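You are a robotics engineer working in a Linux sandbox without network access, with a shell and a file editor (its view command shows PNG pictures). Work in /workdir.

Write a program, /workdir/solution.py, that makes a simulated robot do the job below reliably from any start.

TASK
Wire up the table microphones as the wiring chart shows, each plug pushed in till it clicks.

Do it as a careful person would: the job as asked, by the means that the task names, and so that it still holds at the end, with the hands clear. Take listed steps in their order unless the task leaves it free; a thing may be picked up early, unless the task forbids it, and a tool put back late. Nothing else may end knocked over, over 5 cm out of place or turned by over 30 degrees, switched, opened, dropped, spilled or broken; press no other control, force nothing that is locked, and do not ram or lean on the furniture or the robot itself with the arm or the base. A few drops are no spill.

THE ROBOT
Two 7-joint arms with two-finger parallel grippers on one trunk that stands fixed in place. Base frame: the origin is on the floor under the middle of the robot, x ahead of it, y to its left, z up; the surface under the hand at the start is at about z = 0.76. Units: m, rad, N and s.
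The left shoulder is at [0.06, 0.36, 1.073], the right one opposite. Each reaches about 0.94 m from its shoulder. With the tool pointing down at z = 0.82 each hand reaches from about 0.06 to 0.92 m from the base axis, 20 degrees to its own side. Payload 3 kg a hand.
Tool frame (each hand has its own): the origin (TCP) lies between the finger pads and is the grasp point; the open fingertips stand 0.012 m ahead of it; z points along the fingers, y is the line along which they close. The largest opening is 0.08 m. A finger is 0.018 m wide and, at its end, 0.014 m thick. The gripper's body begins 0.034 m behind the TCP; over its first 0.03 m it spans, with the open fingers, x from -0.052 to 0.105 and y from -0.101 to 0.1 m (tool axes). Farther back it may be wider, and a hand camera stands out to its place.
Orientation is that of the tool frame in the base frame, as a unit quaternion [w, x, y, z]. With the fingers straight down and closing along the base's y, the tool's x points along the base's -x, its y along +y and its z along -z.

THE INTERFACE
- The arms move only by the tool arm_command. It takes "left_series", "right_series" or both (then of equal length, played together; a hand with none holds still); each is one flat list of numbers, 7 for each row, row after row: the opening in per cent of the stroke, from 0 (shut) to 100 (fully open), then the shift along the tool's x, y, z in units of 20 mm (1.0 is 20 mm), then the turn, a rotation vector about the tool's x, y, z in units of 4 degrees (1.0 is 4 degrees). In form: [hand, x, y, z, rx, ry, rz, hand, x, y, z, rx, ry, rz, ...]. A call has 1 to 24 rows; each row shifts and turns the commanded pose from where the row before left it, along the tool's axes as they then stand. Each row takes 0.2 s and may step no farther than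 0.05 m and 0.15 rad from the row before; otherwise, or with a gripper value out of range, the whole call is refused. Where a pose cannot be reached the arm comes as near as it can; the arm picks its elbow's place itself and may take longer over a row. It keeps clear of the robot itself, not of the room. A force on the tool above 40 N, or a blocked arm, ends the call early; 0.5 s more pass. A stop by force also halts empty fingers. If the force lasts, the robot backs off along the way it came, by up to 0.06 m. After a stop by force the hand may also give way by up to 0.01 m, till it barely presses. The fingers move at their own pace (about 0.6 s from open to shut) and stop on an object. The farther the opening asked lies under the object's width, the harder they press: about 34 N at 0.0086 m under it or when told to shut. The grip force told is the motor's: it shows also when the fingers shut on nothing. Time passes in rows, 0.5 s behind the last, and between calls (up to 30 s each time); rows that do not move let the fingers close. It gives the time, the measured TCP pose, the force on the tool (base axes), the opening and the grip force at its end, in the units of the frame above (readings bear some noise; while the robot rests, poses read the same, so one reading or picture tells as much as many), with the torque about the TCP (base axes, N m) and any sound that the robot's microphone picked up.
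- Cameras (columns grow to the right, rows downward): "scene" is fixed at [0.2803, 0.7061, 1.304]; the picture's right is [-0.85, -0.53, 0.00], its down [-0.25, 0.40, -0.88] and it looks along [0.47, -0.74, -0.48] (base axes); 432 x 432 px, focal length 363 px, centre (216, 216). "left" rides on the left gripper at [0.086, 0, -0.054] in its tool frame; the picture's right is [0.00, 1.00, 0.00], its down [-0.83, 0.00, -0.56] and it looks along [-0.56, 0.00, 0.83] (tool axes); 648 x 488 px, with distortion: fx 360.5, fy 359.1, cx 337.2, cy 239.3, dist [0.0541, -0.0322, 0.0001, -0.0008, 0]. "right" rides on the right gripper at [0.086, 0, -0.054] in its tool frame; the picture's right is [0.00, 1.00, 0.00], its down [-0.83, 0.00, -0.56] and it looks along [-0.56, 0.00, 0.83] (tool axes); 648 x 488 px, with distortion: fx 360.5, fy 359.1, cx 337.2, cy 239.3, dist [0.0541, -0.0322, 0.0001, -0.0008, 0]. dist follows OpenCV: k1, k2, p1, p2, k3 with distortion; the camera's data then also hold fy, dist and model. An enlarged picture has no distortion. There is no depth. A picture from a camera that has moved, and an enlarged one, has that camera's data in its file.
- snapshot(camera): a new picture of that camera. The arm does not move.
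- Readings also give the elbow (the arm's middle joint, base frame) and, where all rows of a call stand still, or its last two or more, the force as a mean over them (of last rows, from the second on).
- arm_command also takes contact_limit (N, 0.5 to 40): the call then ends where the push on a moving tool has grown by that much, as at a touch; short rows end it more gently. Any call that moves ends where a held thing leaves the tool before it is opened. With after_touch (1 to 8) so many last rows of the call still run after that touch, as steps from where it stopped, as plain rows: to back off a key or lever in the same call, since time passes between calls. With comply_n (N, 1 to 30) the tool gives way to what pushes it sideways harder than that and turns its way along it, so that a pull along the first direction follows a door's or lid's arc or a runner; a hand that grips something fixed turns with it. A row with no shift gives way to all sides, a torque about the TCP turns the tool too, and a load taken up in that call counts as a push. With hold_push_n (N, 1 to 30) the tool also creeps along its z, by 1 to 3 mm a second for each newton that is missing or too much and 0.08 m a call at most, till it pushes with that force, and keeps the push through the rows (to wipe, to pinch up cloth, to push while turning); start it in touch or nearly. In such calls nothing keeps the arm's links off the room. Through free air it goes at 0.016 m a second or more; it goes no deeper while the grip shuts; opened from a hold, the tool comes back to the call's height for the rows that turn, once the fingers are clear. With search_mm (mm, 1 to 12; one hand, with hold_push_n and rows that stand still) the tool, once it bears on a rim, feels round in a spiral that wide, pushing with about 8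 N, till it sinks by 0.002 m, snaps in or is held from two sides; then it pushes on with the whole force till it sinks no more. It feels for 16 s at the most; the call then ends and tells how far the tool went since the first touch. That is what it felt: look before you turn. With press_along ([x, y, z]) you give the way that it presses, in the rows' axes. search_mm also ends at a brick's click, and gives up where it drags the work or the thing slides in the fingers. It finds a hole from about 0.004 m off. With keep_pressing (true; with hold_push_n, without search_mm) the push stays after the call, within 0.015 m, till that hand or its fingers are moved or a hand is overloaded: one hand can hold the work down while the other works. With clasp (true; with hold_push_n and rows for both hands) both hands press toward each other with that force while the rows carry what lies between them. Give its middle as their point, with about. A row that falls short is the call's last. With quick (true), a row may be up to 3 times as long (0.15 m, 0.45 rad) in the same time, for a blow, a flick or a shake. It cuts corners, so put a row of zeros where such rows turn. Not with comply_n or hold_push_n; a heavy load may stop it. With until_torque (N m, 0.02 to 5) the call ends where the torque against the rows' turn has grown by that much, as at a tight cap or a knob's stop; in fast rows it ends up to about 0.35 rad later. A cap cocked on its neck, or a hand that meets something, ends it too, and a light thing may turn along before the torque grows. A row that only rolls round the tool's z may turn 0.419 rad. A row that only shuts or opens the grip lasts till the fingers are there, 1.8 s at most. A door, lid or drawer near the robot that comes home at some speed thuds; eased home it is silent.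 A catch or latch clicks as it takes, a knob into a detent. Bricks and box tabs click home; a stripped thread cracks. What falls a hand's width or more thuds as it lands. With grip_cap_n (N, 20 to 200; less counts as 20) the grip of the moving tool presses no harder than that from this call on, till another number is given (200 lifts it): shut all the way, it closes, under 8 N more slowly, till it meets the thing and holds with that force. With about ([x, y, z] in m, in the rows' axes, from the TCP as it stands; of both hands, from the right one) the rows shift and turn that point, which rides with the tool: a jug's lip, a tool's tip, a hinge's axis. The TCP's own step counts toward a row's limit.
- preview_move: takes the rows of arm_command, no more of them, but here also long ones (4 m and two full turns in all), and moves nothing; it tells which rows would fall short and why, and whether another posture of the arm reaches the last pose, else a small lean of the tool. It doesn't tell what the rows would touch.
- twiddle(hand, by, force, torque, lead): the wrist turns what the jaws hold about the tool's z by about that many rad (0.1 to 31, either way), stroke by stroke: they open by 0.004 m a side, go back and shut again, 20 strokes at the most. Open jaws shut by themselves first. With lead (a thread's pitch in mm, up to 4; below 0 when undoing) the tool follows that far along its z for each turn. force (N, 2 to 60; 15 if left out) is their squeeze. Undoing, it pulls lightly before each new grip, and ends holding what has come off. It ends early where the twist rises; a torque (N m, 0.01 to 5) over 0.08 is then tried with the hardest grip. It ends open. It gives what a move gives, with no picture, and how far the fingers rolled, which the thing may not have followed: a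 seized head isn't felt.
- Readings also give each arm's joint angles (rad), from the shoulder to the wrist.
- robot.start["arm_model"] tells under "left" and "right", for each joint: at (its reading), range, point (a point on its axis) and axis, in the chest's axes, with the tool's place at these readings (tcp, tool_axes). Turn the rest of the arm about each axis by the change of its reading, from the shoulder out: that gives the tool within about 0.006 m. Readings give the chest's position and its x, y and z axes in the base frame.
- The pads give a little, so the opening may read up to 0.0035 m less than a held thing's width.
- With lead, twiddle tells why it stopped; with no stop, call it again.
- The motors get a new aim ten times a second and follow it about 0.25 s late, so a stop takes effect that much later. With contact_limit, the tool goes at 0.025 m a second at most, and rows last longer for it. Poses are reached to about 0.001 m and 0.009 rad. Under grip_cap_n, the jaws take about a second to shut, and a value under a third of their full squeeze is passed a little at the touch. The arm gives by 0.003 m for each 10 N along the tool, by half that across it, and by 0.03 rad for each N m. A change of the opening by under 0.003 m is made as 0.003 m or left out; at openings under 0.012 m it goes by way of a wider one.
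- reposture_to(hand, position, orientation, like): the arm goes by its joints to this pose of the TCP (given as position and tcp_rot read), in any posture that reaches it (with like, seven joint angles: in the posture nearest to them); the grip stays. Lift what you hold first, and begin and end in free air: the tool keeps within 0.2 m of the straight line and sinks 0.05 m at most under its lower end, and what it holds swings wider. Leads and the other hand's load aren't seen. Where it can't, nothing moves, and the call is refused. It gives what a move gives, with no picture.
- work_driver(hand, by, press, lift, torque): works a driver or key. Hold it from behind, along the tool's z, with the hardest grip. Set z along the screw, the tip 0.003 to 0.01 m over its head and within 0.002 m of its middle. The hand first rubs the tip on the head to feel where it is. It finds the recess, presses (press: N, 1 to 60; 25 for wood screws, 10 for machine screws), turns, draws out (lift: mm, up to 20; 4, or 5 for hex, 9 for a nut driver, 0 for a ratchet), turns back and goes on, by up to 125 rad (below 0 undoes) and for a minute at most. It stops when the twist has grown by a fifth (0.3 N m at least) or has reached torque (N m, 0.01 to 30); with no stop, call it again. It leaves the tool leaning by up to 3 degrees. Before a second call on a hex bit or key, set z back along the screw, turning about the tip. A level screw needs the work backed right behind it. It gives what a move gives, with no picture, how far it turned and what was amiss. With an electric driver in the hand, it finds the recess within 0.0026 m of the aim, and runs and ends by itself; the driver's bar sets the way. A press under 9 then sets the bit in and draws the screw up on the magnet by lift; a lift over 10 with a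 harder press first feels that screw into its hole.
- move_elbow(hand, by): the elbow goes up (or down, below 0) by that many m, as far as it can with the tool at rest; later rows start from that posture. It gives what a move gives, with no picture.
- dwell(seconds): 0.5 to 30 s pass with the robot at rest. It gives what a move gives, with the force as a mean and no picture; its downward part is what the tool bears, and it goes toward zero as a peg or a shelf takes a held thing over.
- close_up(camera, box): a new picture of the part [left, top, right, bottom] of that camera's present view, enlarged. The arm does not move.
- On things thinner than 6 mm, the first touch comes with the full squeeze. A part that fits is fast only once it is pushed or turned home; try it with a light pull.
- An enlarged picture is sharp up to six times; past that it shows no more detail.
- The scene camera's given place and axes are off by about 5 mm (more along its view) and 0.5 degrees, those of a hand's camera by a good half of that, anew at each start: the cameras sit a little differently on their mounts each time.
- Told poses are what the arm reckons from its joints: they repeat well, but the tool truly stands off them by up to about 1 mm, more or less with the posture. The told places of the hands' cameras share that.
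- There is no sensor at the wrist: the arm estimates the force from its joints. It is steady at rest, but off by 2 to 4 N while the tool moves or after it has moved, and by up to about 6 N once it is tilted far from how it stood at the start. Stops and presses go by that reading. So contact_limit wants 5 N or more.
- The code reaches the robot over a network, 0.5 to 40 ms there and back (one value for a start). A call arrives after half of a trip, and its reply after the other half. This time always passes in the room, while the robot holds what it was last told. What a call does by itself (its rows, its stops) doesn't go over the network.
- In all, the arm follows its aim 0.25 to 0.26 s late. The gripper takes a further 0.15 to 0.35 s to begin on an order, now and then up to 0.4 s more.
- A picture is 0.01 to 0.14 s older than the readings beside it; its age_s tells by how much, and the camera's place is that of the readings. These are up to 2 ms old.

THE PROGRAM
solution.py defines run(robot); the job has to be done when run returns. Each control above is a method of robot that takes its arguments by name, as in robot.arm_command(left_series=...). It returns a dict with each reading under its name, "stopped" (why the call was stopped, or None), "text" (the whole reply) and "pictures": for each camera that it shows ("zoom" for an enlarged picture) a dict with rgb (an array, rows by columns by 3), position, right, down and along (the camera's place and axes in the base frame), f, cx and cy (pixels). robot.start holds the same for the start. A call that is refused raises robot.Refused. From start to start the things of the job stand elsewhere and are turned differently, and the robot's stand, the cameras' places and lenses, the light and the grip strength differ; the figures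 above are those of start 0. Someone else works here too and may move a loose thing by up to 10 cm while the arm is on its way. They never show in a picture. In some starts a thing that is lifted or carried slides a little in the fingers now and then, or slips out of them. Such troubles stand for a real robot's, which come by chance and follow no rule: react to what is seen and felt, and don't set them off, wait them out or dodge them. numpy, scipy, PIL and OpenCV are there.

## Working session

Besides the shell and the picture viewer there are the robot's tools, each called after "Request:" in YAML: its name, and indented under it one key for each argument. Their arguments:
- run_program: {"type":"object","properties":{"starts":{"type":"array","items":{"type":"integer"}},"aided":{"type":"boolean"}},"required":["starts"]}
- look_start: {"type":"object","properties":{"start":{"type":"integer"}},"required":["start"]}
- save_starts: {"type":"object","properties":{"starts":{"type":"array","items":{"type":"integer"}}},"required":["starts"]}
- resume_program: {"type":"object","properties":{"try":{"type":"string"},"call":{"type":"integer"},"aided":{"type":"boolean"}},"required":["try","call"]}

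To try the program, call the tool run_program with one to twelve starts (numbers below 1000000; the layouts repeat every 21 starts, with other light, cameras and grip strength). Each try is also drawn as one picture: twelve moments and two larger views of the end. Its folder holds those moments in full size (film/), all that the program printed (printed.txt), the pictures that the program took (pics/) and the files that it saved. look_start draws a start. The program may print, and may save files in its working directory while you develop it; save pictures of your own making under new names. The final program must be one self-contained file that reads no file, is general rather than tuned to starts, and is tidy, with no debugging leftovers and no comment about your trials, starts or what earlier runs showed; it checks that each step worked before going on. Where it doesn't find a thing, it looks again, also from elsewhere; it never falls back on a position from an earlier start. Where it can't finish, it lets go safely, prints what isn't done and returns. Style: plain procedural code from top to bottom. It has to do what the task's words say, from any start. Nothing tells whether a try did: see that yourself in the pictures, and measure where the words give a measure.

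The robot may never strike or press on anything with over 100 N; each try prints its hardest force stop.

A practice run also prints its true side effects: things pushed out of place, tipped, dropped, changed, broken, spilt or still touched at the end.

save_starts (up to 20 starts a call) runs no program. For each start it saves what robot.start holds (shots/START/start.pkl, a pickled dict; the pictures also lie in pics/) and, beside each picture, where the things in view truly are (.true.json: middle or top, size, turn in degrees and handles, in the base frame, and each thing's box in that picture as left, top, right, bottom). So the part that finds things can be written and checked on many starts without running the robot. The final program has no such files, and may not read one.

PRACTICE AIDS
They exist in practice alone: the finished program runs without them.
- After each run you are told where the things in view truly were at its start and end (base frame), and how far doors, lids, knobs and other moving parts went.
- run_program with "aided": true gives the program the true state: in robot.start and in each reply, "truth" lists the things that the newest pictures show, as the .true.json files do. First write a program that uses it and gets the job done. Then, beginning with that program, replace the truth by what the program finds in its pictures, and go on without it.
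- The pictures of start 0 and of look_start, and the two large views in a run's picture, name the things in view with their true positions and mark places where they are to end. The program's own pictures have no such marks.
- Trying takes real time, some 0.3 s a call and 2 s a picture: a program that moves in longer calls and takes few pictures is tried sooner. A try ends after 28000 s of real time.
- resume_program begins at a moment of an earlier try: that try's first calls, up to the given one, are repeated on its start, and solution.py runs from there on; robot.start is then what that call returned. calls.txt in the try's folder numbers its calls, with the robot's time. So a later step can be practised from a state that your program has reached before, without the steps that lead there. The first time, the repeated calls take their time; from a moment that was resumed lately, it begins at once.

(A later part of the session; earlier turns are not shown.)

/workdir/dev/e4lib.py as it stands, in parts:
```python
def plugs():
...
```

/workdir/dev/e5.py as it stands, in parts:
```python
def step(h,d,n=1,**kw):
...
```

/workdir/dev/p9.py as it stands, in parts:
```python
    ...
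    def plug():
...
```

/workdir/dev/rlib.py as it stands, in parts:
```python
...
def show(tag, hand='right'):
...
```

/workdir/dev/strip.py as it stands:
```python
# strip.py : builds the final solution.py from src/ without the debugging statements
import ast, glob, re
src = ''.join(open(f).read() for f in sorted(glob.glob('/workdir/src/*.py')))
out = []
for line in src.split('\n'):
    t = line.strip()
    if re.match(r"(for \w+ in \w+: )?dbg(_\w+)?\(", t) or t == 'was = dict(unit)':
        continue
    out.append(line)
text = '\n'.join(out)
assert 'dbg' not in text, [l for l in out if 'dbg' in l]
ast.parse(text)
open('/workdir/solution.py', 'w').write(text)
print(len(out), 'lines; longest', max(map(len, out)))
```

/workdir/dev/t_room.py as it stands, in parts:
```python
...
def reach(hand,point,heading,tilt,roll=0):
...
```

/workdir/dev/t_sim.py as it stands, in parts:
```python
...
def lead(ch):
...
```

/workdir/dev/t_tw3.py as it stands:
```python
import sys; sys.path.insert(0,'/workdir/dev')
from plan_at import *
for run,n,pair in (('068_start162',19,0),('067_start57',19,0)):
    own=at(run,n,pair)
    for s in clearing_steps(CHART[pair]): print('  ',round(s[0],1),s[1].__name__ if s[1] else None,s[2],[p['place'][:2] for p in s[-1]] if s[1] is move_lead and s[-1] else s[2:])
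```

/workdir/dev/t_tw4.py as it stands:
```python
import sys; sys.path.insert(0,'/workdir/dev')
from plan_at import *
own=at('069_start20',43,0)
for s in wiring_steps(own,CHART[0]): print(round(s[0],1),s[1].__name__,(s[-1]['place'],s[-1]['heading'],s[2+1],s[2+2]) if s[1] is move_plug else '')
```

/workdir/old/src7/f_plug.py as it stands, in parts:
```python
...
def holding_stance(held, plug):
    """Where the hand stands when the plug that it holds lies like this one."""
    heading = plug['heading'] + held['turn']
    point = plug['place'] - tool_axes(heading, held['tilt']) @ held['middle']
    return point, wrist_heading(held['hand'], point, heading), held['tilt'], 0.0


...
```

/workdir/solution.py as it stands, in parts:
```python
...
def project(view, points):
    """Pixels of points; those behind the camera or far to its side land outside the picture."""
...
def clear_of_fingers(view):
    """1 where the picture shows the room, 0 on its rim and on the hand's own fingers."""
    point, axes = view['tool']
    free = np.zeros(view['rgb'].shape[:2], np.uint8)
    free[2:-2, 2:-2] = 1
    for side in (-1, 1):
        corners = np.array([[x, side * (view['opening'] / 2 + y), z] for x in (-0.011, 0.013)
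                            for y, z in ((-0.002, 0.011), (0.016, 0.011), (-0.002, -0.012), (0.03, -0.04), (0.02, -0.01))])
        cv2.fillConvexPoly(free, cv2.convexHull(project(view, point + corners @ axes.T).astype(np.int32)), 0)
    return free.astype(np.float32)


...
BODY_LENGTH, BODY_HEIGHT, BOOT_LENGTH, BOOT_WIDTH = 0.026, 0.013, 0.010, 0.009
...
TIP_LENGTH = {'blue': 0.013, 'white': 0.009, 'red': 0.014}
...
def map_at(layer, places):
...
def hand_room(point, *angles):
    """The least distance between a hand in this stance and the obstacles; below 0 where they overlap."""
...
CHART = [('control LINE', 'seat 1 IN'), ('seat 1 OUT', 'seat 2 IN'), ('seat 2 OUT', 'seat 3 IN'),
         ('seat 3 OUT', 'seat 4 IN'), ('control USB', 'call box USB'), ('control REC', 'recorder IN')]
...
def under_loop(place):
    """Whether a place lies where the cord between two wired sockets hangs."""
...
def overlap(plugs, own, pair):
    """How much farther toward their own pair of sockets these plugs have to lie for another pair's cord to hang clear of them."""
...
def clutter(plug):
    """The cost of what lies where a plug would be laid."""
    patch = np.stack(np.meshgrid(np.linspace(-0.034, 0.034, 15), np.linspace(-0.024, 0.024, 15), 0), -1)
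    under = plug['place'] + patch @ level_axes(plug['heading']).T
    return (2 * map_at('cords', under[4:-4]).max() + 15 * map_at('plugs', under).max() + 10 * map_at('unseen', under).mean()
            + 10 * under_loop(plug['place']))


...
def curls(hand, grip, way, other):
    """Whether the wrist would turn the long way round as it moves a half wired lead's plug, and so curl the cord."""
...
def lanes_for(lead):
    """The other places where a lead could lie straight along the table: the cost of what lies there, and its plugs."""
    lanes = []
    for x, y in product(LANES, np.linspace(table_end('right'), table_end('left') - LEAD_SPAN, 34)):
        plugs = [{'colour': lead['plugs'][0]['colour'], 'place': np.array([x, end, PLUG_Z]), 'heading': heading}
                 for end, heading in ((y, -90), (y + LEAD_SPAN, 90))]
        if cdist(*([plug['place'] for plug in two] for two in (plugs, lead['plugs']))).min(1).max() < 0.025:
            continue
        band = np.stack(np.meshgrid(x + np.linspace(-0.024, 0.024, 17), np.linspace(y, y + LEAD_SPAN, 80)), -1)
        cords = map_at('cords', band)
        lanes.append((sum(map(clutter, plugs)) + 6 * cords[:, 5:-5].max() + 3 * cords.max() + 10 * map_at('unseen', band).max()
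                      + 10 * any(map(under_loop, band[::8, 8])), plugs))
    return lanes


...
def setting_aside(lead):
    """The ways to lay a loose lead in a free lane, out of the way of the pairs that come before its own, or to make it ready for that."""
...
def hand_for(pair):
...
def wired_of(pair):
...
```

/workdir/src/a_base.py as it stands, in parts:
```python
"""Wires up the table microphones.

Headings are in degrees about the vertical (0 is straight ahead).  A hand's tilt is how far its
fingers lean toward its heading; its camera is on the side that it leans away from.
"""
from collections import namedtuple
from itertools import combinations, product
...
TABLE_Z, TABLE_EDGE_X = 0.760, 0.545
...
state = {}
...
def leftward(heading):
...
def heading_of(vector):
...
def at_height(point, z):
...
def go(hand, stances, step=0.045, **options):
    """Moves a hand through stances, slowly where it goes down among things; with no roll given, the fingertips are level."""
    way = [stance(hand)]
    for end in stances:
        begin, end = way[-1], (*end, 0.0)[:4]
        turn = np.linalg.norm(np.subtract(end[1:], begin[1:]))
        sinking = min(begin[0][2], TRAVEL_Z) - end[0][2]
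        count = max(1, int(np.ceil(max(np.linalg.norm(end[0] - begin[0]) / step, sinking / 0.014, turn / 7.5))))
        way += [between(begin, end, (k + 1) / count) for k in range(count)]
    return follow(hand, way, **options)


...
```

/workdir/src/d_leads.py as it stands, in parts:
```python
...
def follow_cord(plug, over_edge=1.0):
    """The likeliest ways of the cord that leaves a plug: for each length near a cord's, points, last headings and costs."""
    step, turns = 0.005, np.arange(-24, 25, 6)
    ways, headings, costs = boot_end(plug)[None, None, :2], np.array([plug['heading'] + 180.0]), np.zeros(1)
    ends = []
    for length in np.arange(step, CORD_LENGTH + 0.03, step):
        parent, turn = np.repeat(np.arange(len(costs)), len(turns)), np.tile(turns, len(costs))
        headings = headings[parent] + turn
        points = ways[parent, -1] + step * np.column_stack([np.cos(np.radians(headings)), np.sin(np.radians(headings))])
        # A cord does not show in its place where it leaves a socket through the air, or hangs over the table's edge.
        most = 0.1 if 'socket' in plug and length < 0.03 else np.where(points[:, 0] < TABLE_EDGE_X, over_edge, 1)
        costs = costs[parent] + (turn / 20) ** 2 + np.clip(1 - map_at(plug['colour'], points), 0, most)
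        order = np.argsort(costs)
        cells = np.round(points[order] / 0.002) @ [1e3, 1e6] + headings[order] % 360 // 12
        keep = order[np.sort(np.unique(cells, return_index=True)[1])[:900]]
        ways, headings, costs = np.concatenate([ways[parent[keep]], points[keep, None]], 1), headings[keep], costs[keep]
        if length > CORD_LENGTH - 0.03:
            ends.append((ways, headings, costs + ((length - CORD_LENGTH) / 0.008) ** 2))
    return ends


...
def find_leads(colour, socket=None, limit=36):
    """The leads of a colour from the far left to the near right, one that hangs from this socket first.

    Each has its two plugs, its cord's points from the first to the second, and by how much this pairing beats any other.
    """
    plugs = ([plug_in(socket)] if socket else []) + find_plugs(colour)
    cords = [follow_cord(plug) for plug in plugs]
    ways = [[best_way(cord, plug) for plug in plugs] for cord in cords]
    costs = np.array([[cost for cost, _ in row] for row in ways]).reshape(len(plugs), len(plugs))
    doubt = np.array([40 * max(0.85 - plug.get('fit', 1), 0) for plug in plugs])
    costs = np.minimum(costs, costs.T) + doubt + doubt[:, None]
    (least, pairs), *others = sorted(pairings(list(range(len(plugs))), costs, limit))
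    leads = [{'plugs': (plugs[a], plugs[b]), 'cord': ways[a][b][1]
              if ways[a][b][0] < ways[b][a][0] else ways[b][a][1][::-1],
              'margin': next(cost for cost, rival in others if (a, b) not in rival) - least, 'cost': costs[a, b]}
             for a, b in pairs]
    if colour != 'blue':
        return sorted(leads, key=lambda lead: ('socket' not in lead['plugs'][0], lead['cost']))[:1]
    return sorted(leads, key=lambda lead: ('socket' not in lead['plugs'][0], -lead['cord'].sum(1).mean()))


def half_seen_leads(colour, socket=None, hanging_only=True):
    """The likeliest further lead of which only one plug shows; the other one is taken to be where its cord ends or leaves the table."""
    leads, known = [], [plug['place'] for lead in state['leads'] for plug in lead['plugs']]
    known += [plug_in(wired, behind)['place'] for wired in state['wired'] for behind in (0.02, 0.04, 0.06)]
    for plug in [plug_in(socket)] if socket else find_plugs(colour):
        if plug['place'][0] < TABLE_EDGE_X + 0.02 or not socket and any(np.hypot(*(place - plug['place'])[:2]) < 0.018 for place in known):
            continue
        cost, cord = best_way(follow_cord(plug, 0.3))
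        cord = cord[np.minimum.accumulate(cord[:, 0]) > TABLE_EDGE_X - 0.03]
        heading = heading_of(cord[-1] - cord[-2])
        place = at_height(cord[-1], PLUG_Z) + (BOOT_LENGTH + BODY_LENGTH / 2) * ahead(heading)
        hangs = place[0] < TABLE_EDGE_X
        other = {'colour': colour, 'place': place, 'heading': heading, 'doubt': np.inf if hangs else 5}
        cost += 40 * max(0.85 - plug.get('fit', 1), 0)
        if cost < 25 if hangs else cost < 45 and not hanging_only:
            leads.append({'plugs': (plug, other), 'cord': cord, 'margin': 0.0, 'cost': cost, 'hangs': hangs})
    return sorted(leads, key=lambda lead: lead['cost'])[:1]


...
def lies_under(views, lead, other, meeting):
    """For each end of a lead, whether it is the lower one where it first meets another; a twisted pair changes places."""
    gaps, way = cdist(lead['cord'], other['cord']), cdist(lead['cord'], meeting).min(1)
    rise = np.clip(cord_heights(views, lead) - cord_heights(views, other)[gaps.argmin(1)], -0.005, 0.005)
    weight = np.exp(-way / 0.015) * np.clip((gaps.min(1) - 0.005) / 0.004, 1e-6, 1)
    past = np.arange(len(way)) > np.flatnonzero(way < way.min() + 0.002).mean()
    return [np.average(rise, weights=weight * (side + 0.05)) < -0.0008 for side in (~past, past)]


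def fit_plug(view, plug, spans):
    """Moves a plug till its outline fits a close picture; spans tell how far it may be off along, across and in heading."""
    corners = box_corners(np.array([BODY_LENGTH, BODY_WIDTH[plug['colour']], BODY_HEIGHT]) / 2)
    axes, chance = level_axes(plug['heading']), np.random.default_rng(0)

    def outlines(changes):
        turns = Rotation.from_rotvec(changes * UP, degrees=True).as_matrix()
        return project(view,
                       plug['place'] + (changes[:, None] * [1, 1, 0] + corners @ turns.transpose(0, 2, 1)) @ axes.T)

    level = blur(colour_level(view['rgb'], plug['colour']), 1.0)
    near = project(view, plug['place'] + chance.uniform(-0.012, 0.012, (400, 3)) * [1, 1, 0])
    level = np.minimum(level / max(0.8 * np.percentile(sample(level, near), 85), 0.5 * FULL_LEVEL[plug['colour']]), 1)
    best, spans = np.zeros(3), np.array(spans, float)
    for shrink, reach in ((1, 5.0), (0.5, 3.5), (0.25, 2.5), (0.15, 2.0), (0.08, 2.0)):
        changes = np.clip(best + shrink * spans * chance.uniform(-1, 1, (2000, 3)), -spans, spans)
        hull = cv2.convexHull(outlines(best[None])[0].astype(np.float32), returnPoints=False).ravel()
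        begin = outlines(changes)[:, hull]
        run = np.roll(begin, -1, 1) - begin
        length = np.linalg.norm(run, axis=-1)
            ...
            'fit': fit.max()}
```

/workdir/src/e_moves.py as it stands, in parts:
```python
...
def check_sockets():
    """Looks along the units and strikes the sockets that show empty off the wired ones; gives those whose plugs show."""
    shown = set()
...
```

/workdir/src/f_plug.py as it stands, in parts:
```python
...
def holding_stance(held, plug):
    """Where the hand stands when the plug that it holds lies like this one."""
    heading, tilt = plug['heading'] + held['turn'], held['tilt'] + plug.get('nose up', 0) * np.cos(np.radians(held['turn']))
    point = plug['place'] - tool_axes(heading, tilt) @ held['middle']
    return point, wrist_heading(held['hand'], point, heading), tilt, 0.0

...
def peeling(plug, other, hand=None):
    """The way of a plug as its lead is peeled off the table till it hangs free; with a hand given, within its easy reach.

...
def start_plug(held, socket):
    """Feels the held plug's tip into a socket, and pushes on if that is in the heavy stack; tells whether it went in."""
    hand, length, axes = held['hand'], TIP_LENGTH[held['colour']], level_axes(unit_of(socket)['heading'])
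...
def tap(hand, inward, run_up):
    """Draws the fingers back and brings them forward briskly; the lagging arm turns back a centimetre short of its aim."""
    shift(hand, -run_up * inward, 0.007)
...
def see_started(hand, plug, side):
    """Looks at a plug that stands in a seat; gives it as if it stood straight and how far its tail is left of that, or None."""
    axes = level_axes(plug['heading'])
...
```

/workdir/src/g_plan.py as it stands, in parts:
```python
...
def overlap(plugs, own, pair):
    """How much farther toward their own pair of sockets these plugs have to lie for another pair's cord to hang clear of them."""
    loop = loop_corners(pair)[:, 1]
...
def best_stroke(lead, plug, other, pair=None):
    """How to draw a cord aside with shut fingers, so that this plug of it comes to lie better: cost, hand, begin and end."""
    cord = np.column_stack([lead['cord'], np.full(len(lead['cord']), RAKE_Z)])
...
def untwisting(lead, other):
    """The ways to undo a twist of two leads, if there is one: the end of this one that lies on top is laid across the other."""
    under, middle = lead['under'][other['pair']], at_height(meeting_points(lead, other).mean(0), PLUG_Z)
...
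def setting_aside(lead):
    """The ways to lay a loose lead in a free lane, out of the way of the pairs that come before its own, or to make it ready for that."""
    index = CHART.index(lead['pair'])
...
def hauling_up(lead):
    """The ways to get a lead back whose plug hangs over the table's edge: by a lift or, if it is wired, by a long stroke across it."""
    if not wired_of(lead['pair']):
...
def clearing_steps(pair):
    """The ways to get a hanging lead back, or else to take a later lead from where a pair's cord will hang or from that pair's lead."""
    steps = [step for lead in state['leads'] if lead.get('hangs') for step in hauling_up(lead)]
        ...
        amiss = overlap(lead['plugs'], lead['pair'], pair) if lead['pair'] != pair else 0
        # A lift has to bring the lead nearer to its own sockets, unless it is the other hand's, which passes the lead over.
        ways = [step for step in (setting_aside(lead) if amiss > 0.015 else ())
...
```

```bash
cd /workdir && python3 - <<'EOF'
def sub(f, a, b):
    f = 'src/' + f + '.py'
    s = open(f).read(); assert s.count(a) == 1, (f, a, s.count(a)); open(f, 'w').write(s.replace(a, b))
sub('a_base', "Moves a hand through stances, slowly where it goes down among things; with no roll given, the fingertips are level.", "Moves a hand through stances, slowly where it goes down among things; a roll that is left out is 0.")
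sub('d_leads', "The likeliest ways of the cord that leaves a plug: for each length near a cord's, points, last headings and costs.", "The likeliest ways of a plug's cord: points, last headings and costs, for each length near a cord's.")
sub('d_leads', "Each has its two plugs, its cord's points from the first to the second, and by how much this pairing beats any other.", "Each has two plugs, its cord's points from the first to the second, and by how much this pairing beats any other.")
sub('d_leads', '"""The likeliest further lead of which only one plug shows; the other one is taken to be where its cord ends or leaves the table."""', '"""The likeliest further lead of which only one plug shows.\n\n    The other one is taken to be where its cord ends or leaves the table.\n    """')
sub('d_leads', '''        if plug['place'][0] < TABLE_EDGE_X + 0.02 or not socket and any(np.hypot(*(place - plug['place'])[:2]) < 0.018 for place in known):
''', '''        taken = not socket and any(np.hypot(*(place - plug['place'])[:2]) < 0.018 for place in known)
        if taken or plug['place'][0] < TABLE_EDGE_X + 0.02:
''')
sub('d_leads', "For each end of a lead, whether it is the lower one where it first meets another; a twisted pair changes places.", "For each end of a lead, whether it is the lower one where it first meets another; in a twist they differ.")
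sub('d_leads', "Moves a plug till its outline fits a close picture; spans tell how far it may be off along, across and in heading.", "Moves a plug till its outline fits a close picture, by at most these spans along, across and in heading.")
sub('e_moves', "Looks along the units and strikes the sockets that show empty off the wired ones; gives those whose plugs show.", "Looks along the units and strikes empty sockets off the wired ones; gives those whose plugs show.")
sub('f_plug', '''    heading, tilt = plug['heading'] + held['turn'], held['tilt'] + plug.get('nose up', 0) * np.cos(np.radians(held['turn']))
''', '''    heading = plug['heading'] + held['turn']
    tilt = held['tilt'] + plug.get('nose up', 0) * np.cos(np.radians(held['turn']))
''')
sub('f_plug', "The way of a plug as its lead is peeled off the table till it hangs free; with a hand given, within its easy reach.", "The way of a plug as its lead is peeled off the table till it hangs free, in easy reach of a given hand.")
sub('f_plug', "Feels the held plug's tip into a socket, and pushes on if that is in the heavy stack; tells whether it went in.", "Feels the held plug's tip into a socket, pushing on in the heavy stack; tells whether it went in.")
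sub('f_plug', "Draws the fingers back and brings them forward briskly; the lagging arm turns back a centimetre short of its aim.", "Draws the fingers back and brings them forward briskly; the lagging arm turns back short of its aim.")
sub('f_plug', '"""Looks at a plug that stands in a seat; gives it as if it stood straight and how far its tail is left of that, or None."""', '"""Looks at a plug that stands in a seat.\n\n    Gives it as if it stood straight and how far its tail is left of that, or None.\n    """')
sub('g_plan', "How much farther toward their own pair of sockets these plugs have to lie for another pair's cord to hang clear of them.", "How much nearer to their own sockets these plugs have to lie for another pair's cord to hang clear of them.")
sub('g_plan', "How to draw a cord aside with shut fingers, so that this plug of it comes to lie better: cost, hand, begin and end.", "How to draw a cord aside with shut fingers, so that this plug of it lies better: cost, hand, begin and end.")
sub('g_plan', "The ways to undo a twist of two leads, if there is one: the end of this one that lies on top is laid across the other.", "The ways to undo a twist of two leads, if there is one: this one's upper end is laid across the other.")
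sub('g_plan', "The ways to lay a loose lead in a free lane, out of the way of the pairs that come before its own, or to make it ready for that.", "The ways to lay a loose lead in a free lane, clear of the pairs before its own, or to make it ready for that.")
sub('g_plan', "The ways to get a lead back whose plug hangs over the table's edge: by a lift or, if it is wired, by a long stroke across it.", "The ways to get back a plug that hangs over the table's edge: a lift or, on a wired lead, a long stroke.")
sub('g_plan', '"""The ways to get a hanging lead back, or else to take a later lead from where a pair\'s cord will hang or from that pair\'s lead."""', '"""The ways to make room for a pair.\n\n    First a hanging lead is got back, then later leads are taken from where the pair\'s cord will hang,\n    and then off the pair\'s own lead.\n    """')
sub('g_plan', "# A lift has to bring the lead nearer to its own sockets, unless it is the other hand's, which passes the lead over.", "# A lift has to bring the lead nearer to its own sockets, or else pass it over from the other hand.")
EOF
python3 dev/strip.py && python3 dev/lint.py && diff <(cat old/src13/*.py) <(cat src/*.py) | grep '^>' | cut -c3- | grep -v '"""' | head -170
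```

```text
1778 lines; longest 120
unused arg wiring_steps plugs
undefined set()
state keys [('robot', 2), ('first view', 2), ('obstacles', 2), ('tipped', 2), ('vain looks', 3), ('mount', 3), ('snags', 3), ('allowed', 3)]
Counter({110: 84, 120: 8})
                            for y,
                            z in ((-0.002, 0.011), (0.016, 0.011), (-0.002, -0.012), (0.03, -0.04), (0.02, -0.01))])
        [(PAD_REAR_X, s * (half + PAD_DEPTH), PAD_TOP_Z + 0.002),
         (PAD_REAR_X - 0.001, s * (half + PAD_DEPTH), PAD_TIP_Z - 0.002)],
        twin_on_right = any((kind, height) == (colour, z) and offset < left
                            for kind, offset, height in unit['sockets'].values())
        offsets = [np.cross(socket_place(trial, name) + x[3] * UP - view['origin'], ray)
                   for name, view, ray in sightings]
        shown[(along > BODY_LENGTH / 2) & (along < BODY_LENGTH / 2
                                           + TIP_LENGTH[colour]) & (np.abs(across) < 0.007)] = 0.5
        place, heading, fit = best_fit(MAP_CORNER + MAP_GRAIN * cell, 0, np.arange(-0.009, 0.01, 0.003),
                                       np.arange(0, 360, 10))
    Each has two plugs, its cord's points from the first to the second, and by how much this pairing beats any other.
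    leads = [{'plugs': (plugs[a], plugs[b]), 'cord': ways[a][b][1]
              if ways[a][b][0] < ways[b][a][0] else ways[b][a][1][::-1],

    The other one is taken to be where its cord ends or leaves the table.
        taken = not socket and any(np.hypot(*(place - plug['place'])[:2]) < 0.018 for place in known)
        if taken or plug['place'][0] < TABLE_EDGE_X + 0.02:
    ends = [plug['place'] + along * ahead(plug['heading']) for plug in lead['plugs']
            for along in np.linspace(-0.022, 0.013, 12)]
        return project(view,
                       plug['place'] + (changes[:, None] * [1, 1, 0] + corners @ turns.transpose(0, 2, 1)) @ axes.T)
    return {**plug, 'place': plug['place'] + axes[:, :2] @ best[:2], 'heading': plug['heading'] + best[2],
            'fit': fit.max()}
    [(x, y, z) for x in (-0.009, 0.009)
     for y, z in ((-0.045, -0.025), (-0.028, 0.012), (0, 0.012), (0.028, 0.012), (0.045, -0.025))]
        (-0.03, -0.07), (-0.017, -0.034), (-0.006, -0.034), (0.006, -0.034), (0.017, -0.034),
        (0.0215, -0.046), (0.026, -0.058), (0.03, -0.07))]
    return min(hand_room(*between(*ends, share)) for ends in zip(stances, stances[1:])
               for share in np.linspace(0, 1, 16))
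        call('reposture_to', hand=hand, position=parking_place(hand).tolist(), orientation=[0, 0, 1, 0],
             like=PLAIN_POSTURE)
    return [(at_height(point, level), *angles)
            for point, *angles in (here, there) if point[2] < level - 0.005] + [there]
    heading = plug['heading'] + held['turn']
    tilt = held['tilt'] + plug.get('nose up', 0) * np.cos(np.radians(held['turn']))

    Gives it as if it stood straight and how far its tail is left of that, or None.
    return {**plug, 'place': plug['place']
            + axes @ [along, mouth - np.clip(mouth, -0.0012, 0.0012), 0]}, -(BODY_LENGTH + 0.005) * lean
    return any(loop[:, 1].min() - 0.032 < place[1] < loop[:, 1].max() + 0.032 and place[0] > loop[2, 0] - 0.015
               for loop in loops)
    return (2 * map_at('cords', under[4:-4]).max() + 15 * map_at('plugs', under).max()
            + 10 * map_at('unseen', under).mean()
    rooms = {(hand, grip): hand_room(*grip_stance(plug, grip))
             for hand, grip in product(SIDE, UPRIGHT_GRIPS + LOW_GRIPS)
            cost += (25 * max(0.24 - span, 0) + 40 * shove + 4 * max(span - 0.28, 0) + 2 * crossed
                     + 20 * doubled + 7 * hooks + 12 * falls
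                     + min(cheapest_grip(rest, state['allowed'][partner])[0],
                           2.5 + cheapest_grip(rest, FOR_MOVING)[0], 8))
        lanes.append((sum(map(clutter, plugs)) + 6 * cords[:, 5:-5].max() + 3 * cords.max()
                      + 10 * map_at('unseen', band).max()
        for across in (leftward(heading_of(after - before)),
                       leftward(heading_of(before - after))) if far < 0.17 else ():
                if (not hands or end[0] < min(TABLE_EDGE_X + 0.06, begin[0])
                    or min(hand_room(begin, 0, 20), hand_room(end, 0, 20)) < 0.003
                moved = {**plug, 'place': plug['place'] + (length - 0.016) * np.clip(1.05 - 5 * far, 0, 0.8) * across,
                         'raked from': plug}
                cost = (then + 20 * length + 10 * abs(far - 0.06) + 3 * map_at('plugs', way).max()
                        + 1.5 * map_at('cords', way[:1])[0]
    for aside in (0.035, 0.045,
                  0.055) if sum(under) == sum(other['under'][lead['pair']]) == 1 and length > 0.07 else ():
        cost, hand, grip = cheapest_grip(plug, {way: 4 - 50 * aside + clutter(moved)
                                                for way in FOR_MOVING if can_carry(*way, [moved])})

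    First a hanging lead is got back, then later leads are taken from where the pair's cord will hang,
    and then off the pair's own lead.
        # A lift has to bring the lead nearer to its own sockets, or else pass it over from the other hand.
        ways = [step for step in (setting_aside(lead) if amiss > 0.015 else ())
                if step[0] < 36 + 150 * max(amiss - 0.03, 0) and (
            step[1] is not move_lead or step[2] != hand_for(lead['pair'])
            or overlap(step[-1], lead['pair'], pair) < amiss - 0.014)]
            steps += [step
                      for step in setting_aside(upper) + ([] if wired_of(pair) else setting_aside(own)) if step[0] < 24]
    others = [other
              for other in CHART[::-1] if other != pair and hand_for(other) == hand_for(pair) and not wired_of(other)]
    return pair[1] in STACK_SOCKETS and any(lower in STACK_SOCKETS and lower not in state['wired']
                                            for lower, _ in CHART[:CHART.index(pair)])
    missing = [socket
               for socket in sockets if not (socket in state['wired'] and socket in shown and state['latched'][socket])]
    print('Not both heard to click and seen in place: ' + ', '.join(missing)
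          if missing else 'All leads are plugged in.')
```

```bash
cd /workdir && python3 - <<'EOF'
import re
def rep(f, start, end, new):
    """replaces the lines from the one containing start through the one containing end"""
    f = 'src/' + f + '.py'; s = open(f).read(); assert s.count(start) == 1, (f, start, s.count(start))
    i = s.index(start); a = s.rindex('\n', 0, i) + 1; b = s.index('\n', s.index(end, i)) + 1
    open(f, 'w').write(s[:a] + new + s[b:])
rep('b_camera', "corners = np.array([[x, side *", "(0.02, -0.01))])", '''        corners = np.array([[x, side * (view['opening'] / 2 + y), z] for x in (-0.011, 0.013) for y, z in profile])
''')
rep('b_camera', "    free[2:-2, 2:-2] = 1", "= 1", '''    free[2:-2, 2:-2] = 1
    profile = (-0.002, 0.011), (0.016, 0.011), (-0.002, -0.012), (0.03, -0.04), (0.02, -0.01)
''')
rep('d_leads', "shown[(along > BODY_LENGTH / 2) &", "= 0.5", '''        on_tip = (along > BODY_LENGTH / 2) & (along < BODY_LENGTH / 2 + TIP_LENGTH[colour]) & (np.abs(across) < 0.007)
        shown[on_tip] = 0.5
''')
rep('d_leads', "leads = [{'plugs': (plugs[a], plugs[b])", "ways[b][a][1][::-1],", '''    leads = [{'plugs': (plugs[a], plugs[b]),
              'cord': ways[a][b][1] if ways[a][b][0] < ways[b][a][0] else ways[b][a][1][::-1],
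''')
rep('d_leads', "        return project(view,\n", "@ axes.T)", '''        offsets = changes[:, None] * [1, 1, 0] + corners @ turns.transpose(0, 2, 1)
        return project(view, plug['place'] + offsets @ axes.T)
''')
rep('e_moves', "return [(at_height(point, level), *angles)", "+ [there]", '''    lifted = [(at_height(point, level), *angles) for point, *angles in (here, there) if point[2] < level - 0.005]
    return lifted + [there]
''')
rep('f_plug', "    return {**plug, 'place': plug['place']\n", "* lean", '''    place = plug['place'] + axes @ [along, mouth - np.clip(mouth, -0.0012, 0.0012), 0]
    return {**plug, 'place': place}, -(BODY_LENGTH + 0.005) * lean
''')
rep('g_plan', "    return (2 * map_at('cords', under[4:-4])", "under_loop(plug['place']))", '''    return (2 * map_at('cords', under[4:-4]).max() + 15 * map_at('plugs', under).max()
            + 10 * map_at('unseen', under).mean() + 10 * under_loop(plug['place']))
''')
rep('g_plan', "        lanes.append((sum(map(clutter", "plugs))\n    return lanes", '''        lanes.append((sum(map(clutter, plugs)) + 6 * cords[:, 5:-5].max() + 3 * cords.max()
                      + 10 * map_at('unseen', band).max() + 10 * any(map(under_loop, band[::8, 8])), plugs))
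''')
rep('g_plan', "        for across in (leftward(", "else ():", '''        sideways = leftward(heading_of(after - before))
        for across in (sideways, -sideways) if far < 0.17 else ():
''')
rep('g_plan', "                    or min(hand_room(begin", "0.003", '''                        or min(hand_room(begin, 0, 20), hand_room(end, 0, 20)) < 0.003
''')
rep('g_plan', "    for aside in (0.035, 0.045,", "else ():", '''    twisted = sum(under) == sum(other['under'][lead['pair']]) == 1
    for aside in (0.035, 0.045, 0.055) if twisted and length > 0.07 else ():
''')
rep('g_plan', "        # A lift has to bring the lead", "amiss - 0.014)]", '''        ways = [step for step in (setting_aside(lead) if amiss > 0.015 else ())
                if step[0] < 36 + 150 * max(amiss - 0.03, 0)]
        # A lift has to bring the lead nearer to its own sockets, or else pass it over from the other hand.
        ways = [step for step in ways if step[1] is not move_lead or step[2] != hand_for(lead['pair'])
                or overlap(step[-1], lead['pair'], pair) < amiss - 0.014]
''')
rep('g_plan', "            steps += [step\n", "< 24]", '''            ways = setting_aside(upper) + ([] if wired_of(pair) else setting_aside(own))
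            steps += [step for step in ways if step[0] < 24]
''')
rep('g_plan', "    others = [other\n", "wired_of(other)]", '''    others = [other for other in CHART[::-1]
              if other != pair and hand_for(other) == hand_for(pair) and not wired_of(other)]
''')
rep('g_plan', "    missing = [socket\n", "[socket])]", '''    missing = [socket for socket in sockets
               if not (socket in state['wired'] and socket in shown and state['latched'][socket])]
''')
rep('g_plan', "    print('Not both heard", "plugged in.')", '''    if missing:
        print('Not both heard to click and seen in place:', ', '.join(missing))
    else:
        print('All leads are plugged in.')
''')
s = open('src/a_base.py').read()
s = s.replace('''"""Wires up the table microphones.

''', '''"""Wires up the table microphones.

The hand cameras find the sockets and map the leads.  For each pair of sockets on the chart, other leads are
lifted out of the way, and each plug is felt into its socket and pushed or squeezed in till it is heard to click.

''')
open('src/a_base.py', 'w').write(s)
EOF
python3 dev/strip.py && python3 dev/lint.py && python3 dev/t_tw4.py && python3 dev/t_tw3.py && python3 dev/t_tw.py 2>&1 | sed 's/array//g' | cut -c1-90 | grep -v "^06" | head -8; sed -n '/^def best_stroke/,/^def untwisting/p;/^def clearing_steps/,/^def wiring_steps/p' solution.py; grep -n "#" solution.py | grep -iE "start|trial|run [0-9]|earlier|layout"
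```

```text
1780 lines; longest 120
unused arg wiring_steps plugs
undefined set()
state keys [('robot', 2), ('first view', 2), ('obstacles', 2), ('tipped', 2), ('vain looks', 3), ('mount', 3), ('snags', 3), ('allowed', 3)]
Counter({110: 85, 120: 6})
12.9 plug_up 
15.5 rake 
   68.0 move_lead right [array([0.6  , 0.223]), array([ 0.6  , -0.099])]
   68.8 move_lead right [array([0.6  , 0.222]), array([ 0.6, -0.1])]
   5.5 untwist [(([ 0.546, -0.419]), -123), 'right', Grip(tilt=10, roll=0, turn=180, back=
   5.9 untwist [(([ 0.546, -0.419]), -123), 'right', Grip(tilt=10, roll=0, turn=180, back=
   15.0 move_lead 
   17.8 move_lead 
   18.8 untwist [(([ 0.546, -0.419]), -123), 'right', Grip(tilt=10, roll=0, turn=180, back
   18.8 move_lead 
   18.8 move_lead 
   18.8 move_lead 
def best_stroke(lead, plug, other, pair=None):
    """How to draw a cord aside with shut fingers, so that this plug of it lies better: cost, hand, begin and end."""
    cord = np.column_stack([lead['cord'], np.full(len(lead['cord']), RAKE_Z)])
    strokes, stuck = [(np.inf, None)], cheapest_grip(plug, FOR_MOVING)[0] > 5
    for before, spot, after in zip(cord[::2], cord[2::2], cord[4::2]):
        far = np.linalg.norm((spot - plug['place'])[:2])
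        sideways = leftward(heading_of(after - before))
        for across in (sideways, -sideways) if far < 0.17 else ():
            begin = spot - (0.014 + 0.006 * abs(across[1])) * across
            for length in (0.05, 0.07, 0.09, 0.11, 0.13):
                end = begin + length * across
                hands = [hand for hand in SIDE if reaches(hand, begin, 0, 20) and reaches(hand, end, 0, 20)]
                if (not hands or end[0] < min(TABLE_EDGE_X + 0.06, begin[0])
                        or min(hand_room(begin, 0, 20), hand_room(end, 0, 20)) < 0.003
                        or 'socket' in other and np.linalg.norm(end - other['place']) > CORD_LENGTH - 0.02):
                    break
                moved = {**plug, 'place': plug['place'] + (length - 0.016) * np.clip(1.05 - 5 * far, 0, 0.8) * across,
                         'raked from': plug}
                then = cheapest_plugging(moved, other, pair)[0] if pair else np.inf
                if stuck:
                    nearer = abs(plug['place'][0] - 0.65) - abs(moved['place'][0] - 0.65)
                    then = min(then, 6 + cheapest_grip(moved, FOR_MOVING)[0], 15 - 40 * nearer)
                way = np.linspace(begin, end, 16)
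                cost = (then + 20 * length + 10 * abs(far - 0.06) + 3 * map_at('plugs', way).max()
                        + 1.5 * map_at('cords', way[:1])[0]
                        + 0.7 * map_at('cords', way[8:]).max() + 25 * (under_loop(begin) or under_loop(end))
                        + 200 * np.clip(0.035 - apart_from_others(lead['pair'], [moved['place'], end]), 0, 0.02)
                        + 2 * sum(np.linalg.norm(place - begin) < 0.02 for place, grip in state['failed'] if not grip))
                strokes.append((cost, min(hands, key=lambda hand: hand != state['working']), begin, end))
    return min(strokes, key=lambda stroke: stroke[0])


def untwisting(lead, other):
def clearing_steps(pair):
    """The ways to make room for a pair.

    First a hanging lead is got back, then later leads are taken from where the pair's cord will hang,
    and then off the pair's own lead.
    """
    steps = [step for lead in state['leads'] if lead.get('hangs') for step in hauling_up(lead)]
    for lead in state['leads'] if not steps else ():
        amiss = overlap(lead['plugs'], lead['pair'], pair) if lead['pair'] != pair else 0
        ways = [step for step in (setting_aside(lead) if amiss > 0.015 else ())
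                if step[0] < 36 + 150 * max(amiss - 0.03, 0)]
        # A lift has to bring the lead nearer to its own sockets, or else pass it over from the other hand.
        ways = [step for step in ways if step[1] is not move_lead or step[2] != hand_for(lead['pair'])
                or overlap(step[-1], lead['pair'], pair) < amiss - 0.014]
        for upper in leads_over(lead) if ways else ():
            ways += [] if wired_of(upper['pair']) else setting_aside(upper)
        steps += ways
    for own in state['leads'] if not steps else ():
        for upper in leads_over(own) if own['pair'] == pair else ():
            ways = setting_aside(upper) + ([] if wired_of(pair) else setting_aside(own))
            steps += [step for step in ways if step[0] < 24]
    return steps


def wiring_steps(lead, pair):
```

```bash
cd /workdir && cp -r src old/src14 && cp solution.py old/final1.py && md5sum solution.py
```

```text
c9e916e9b98906247d2e8cf689442583  solution.py
```

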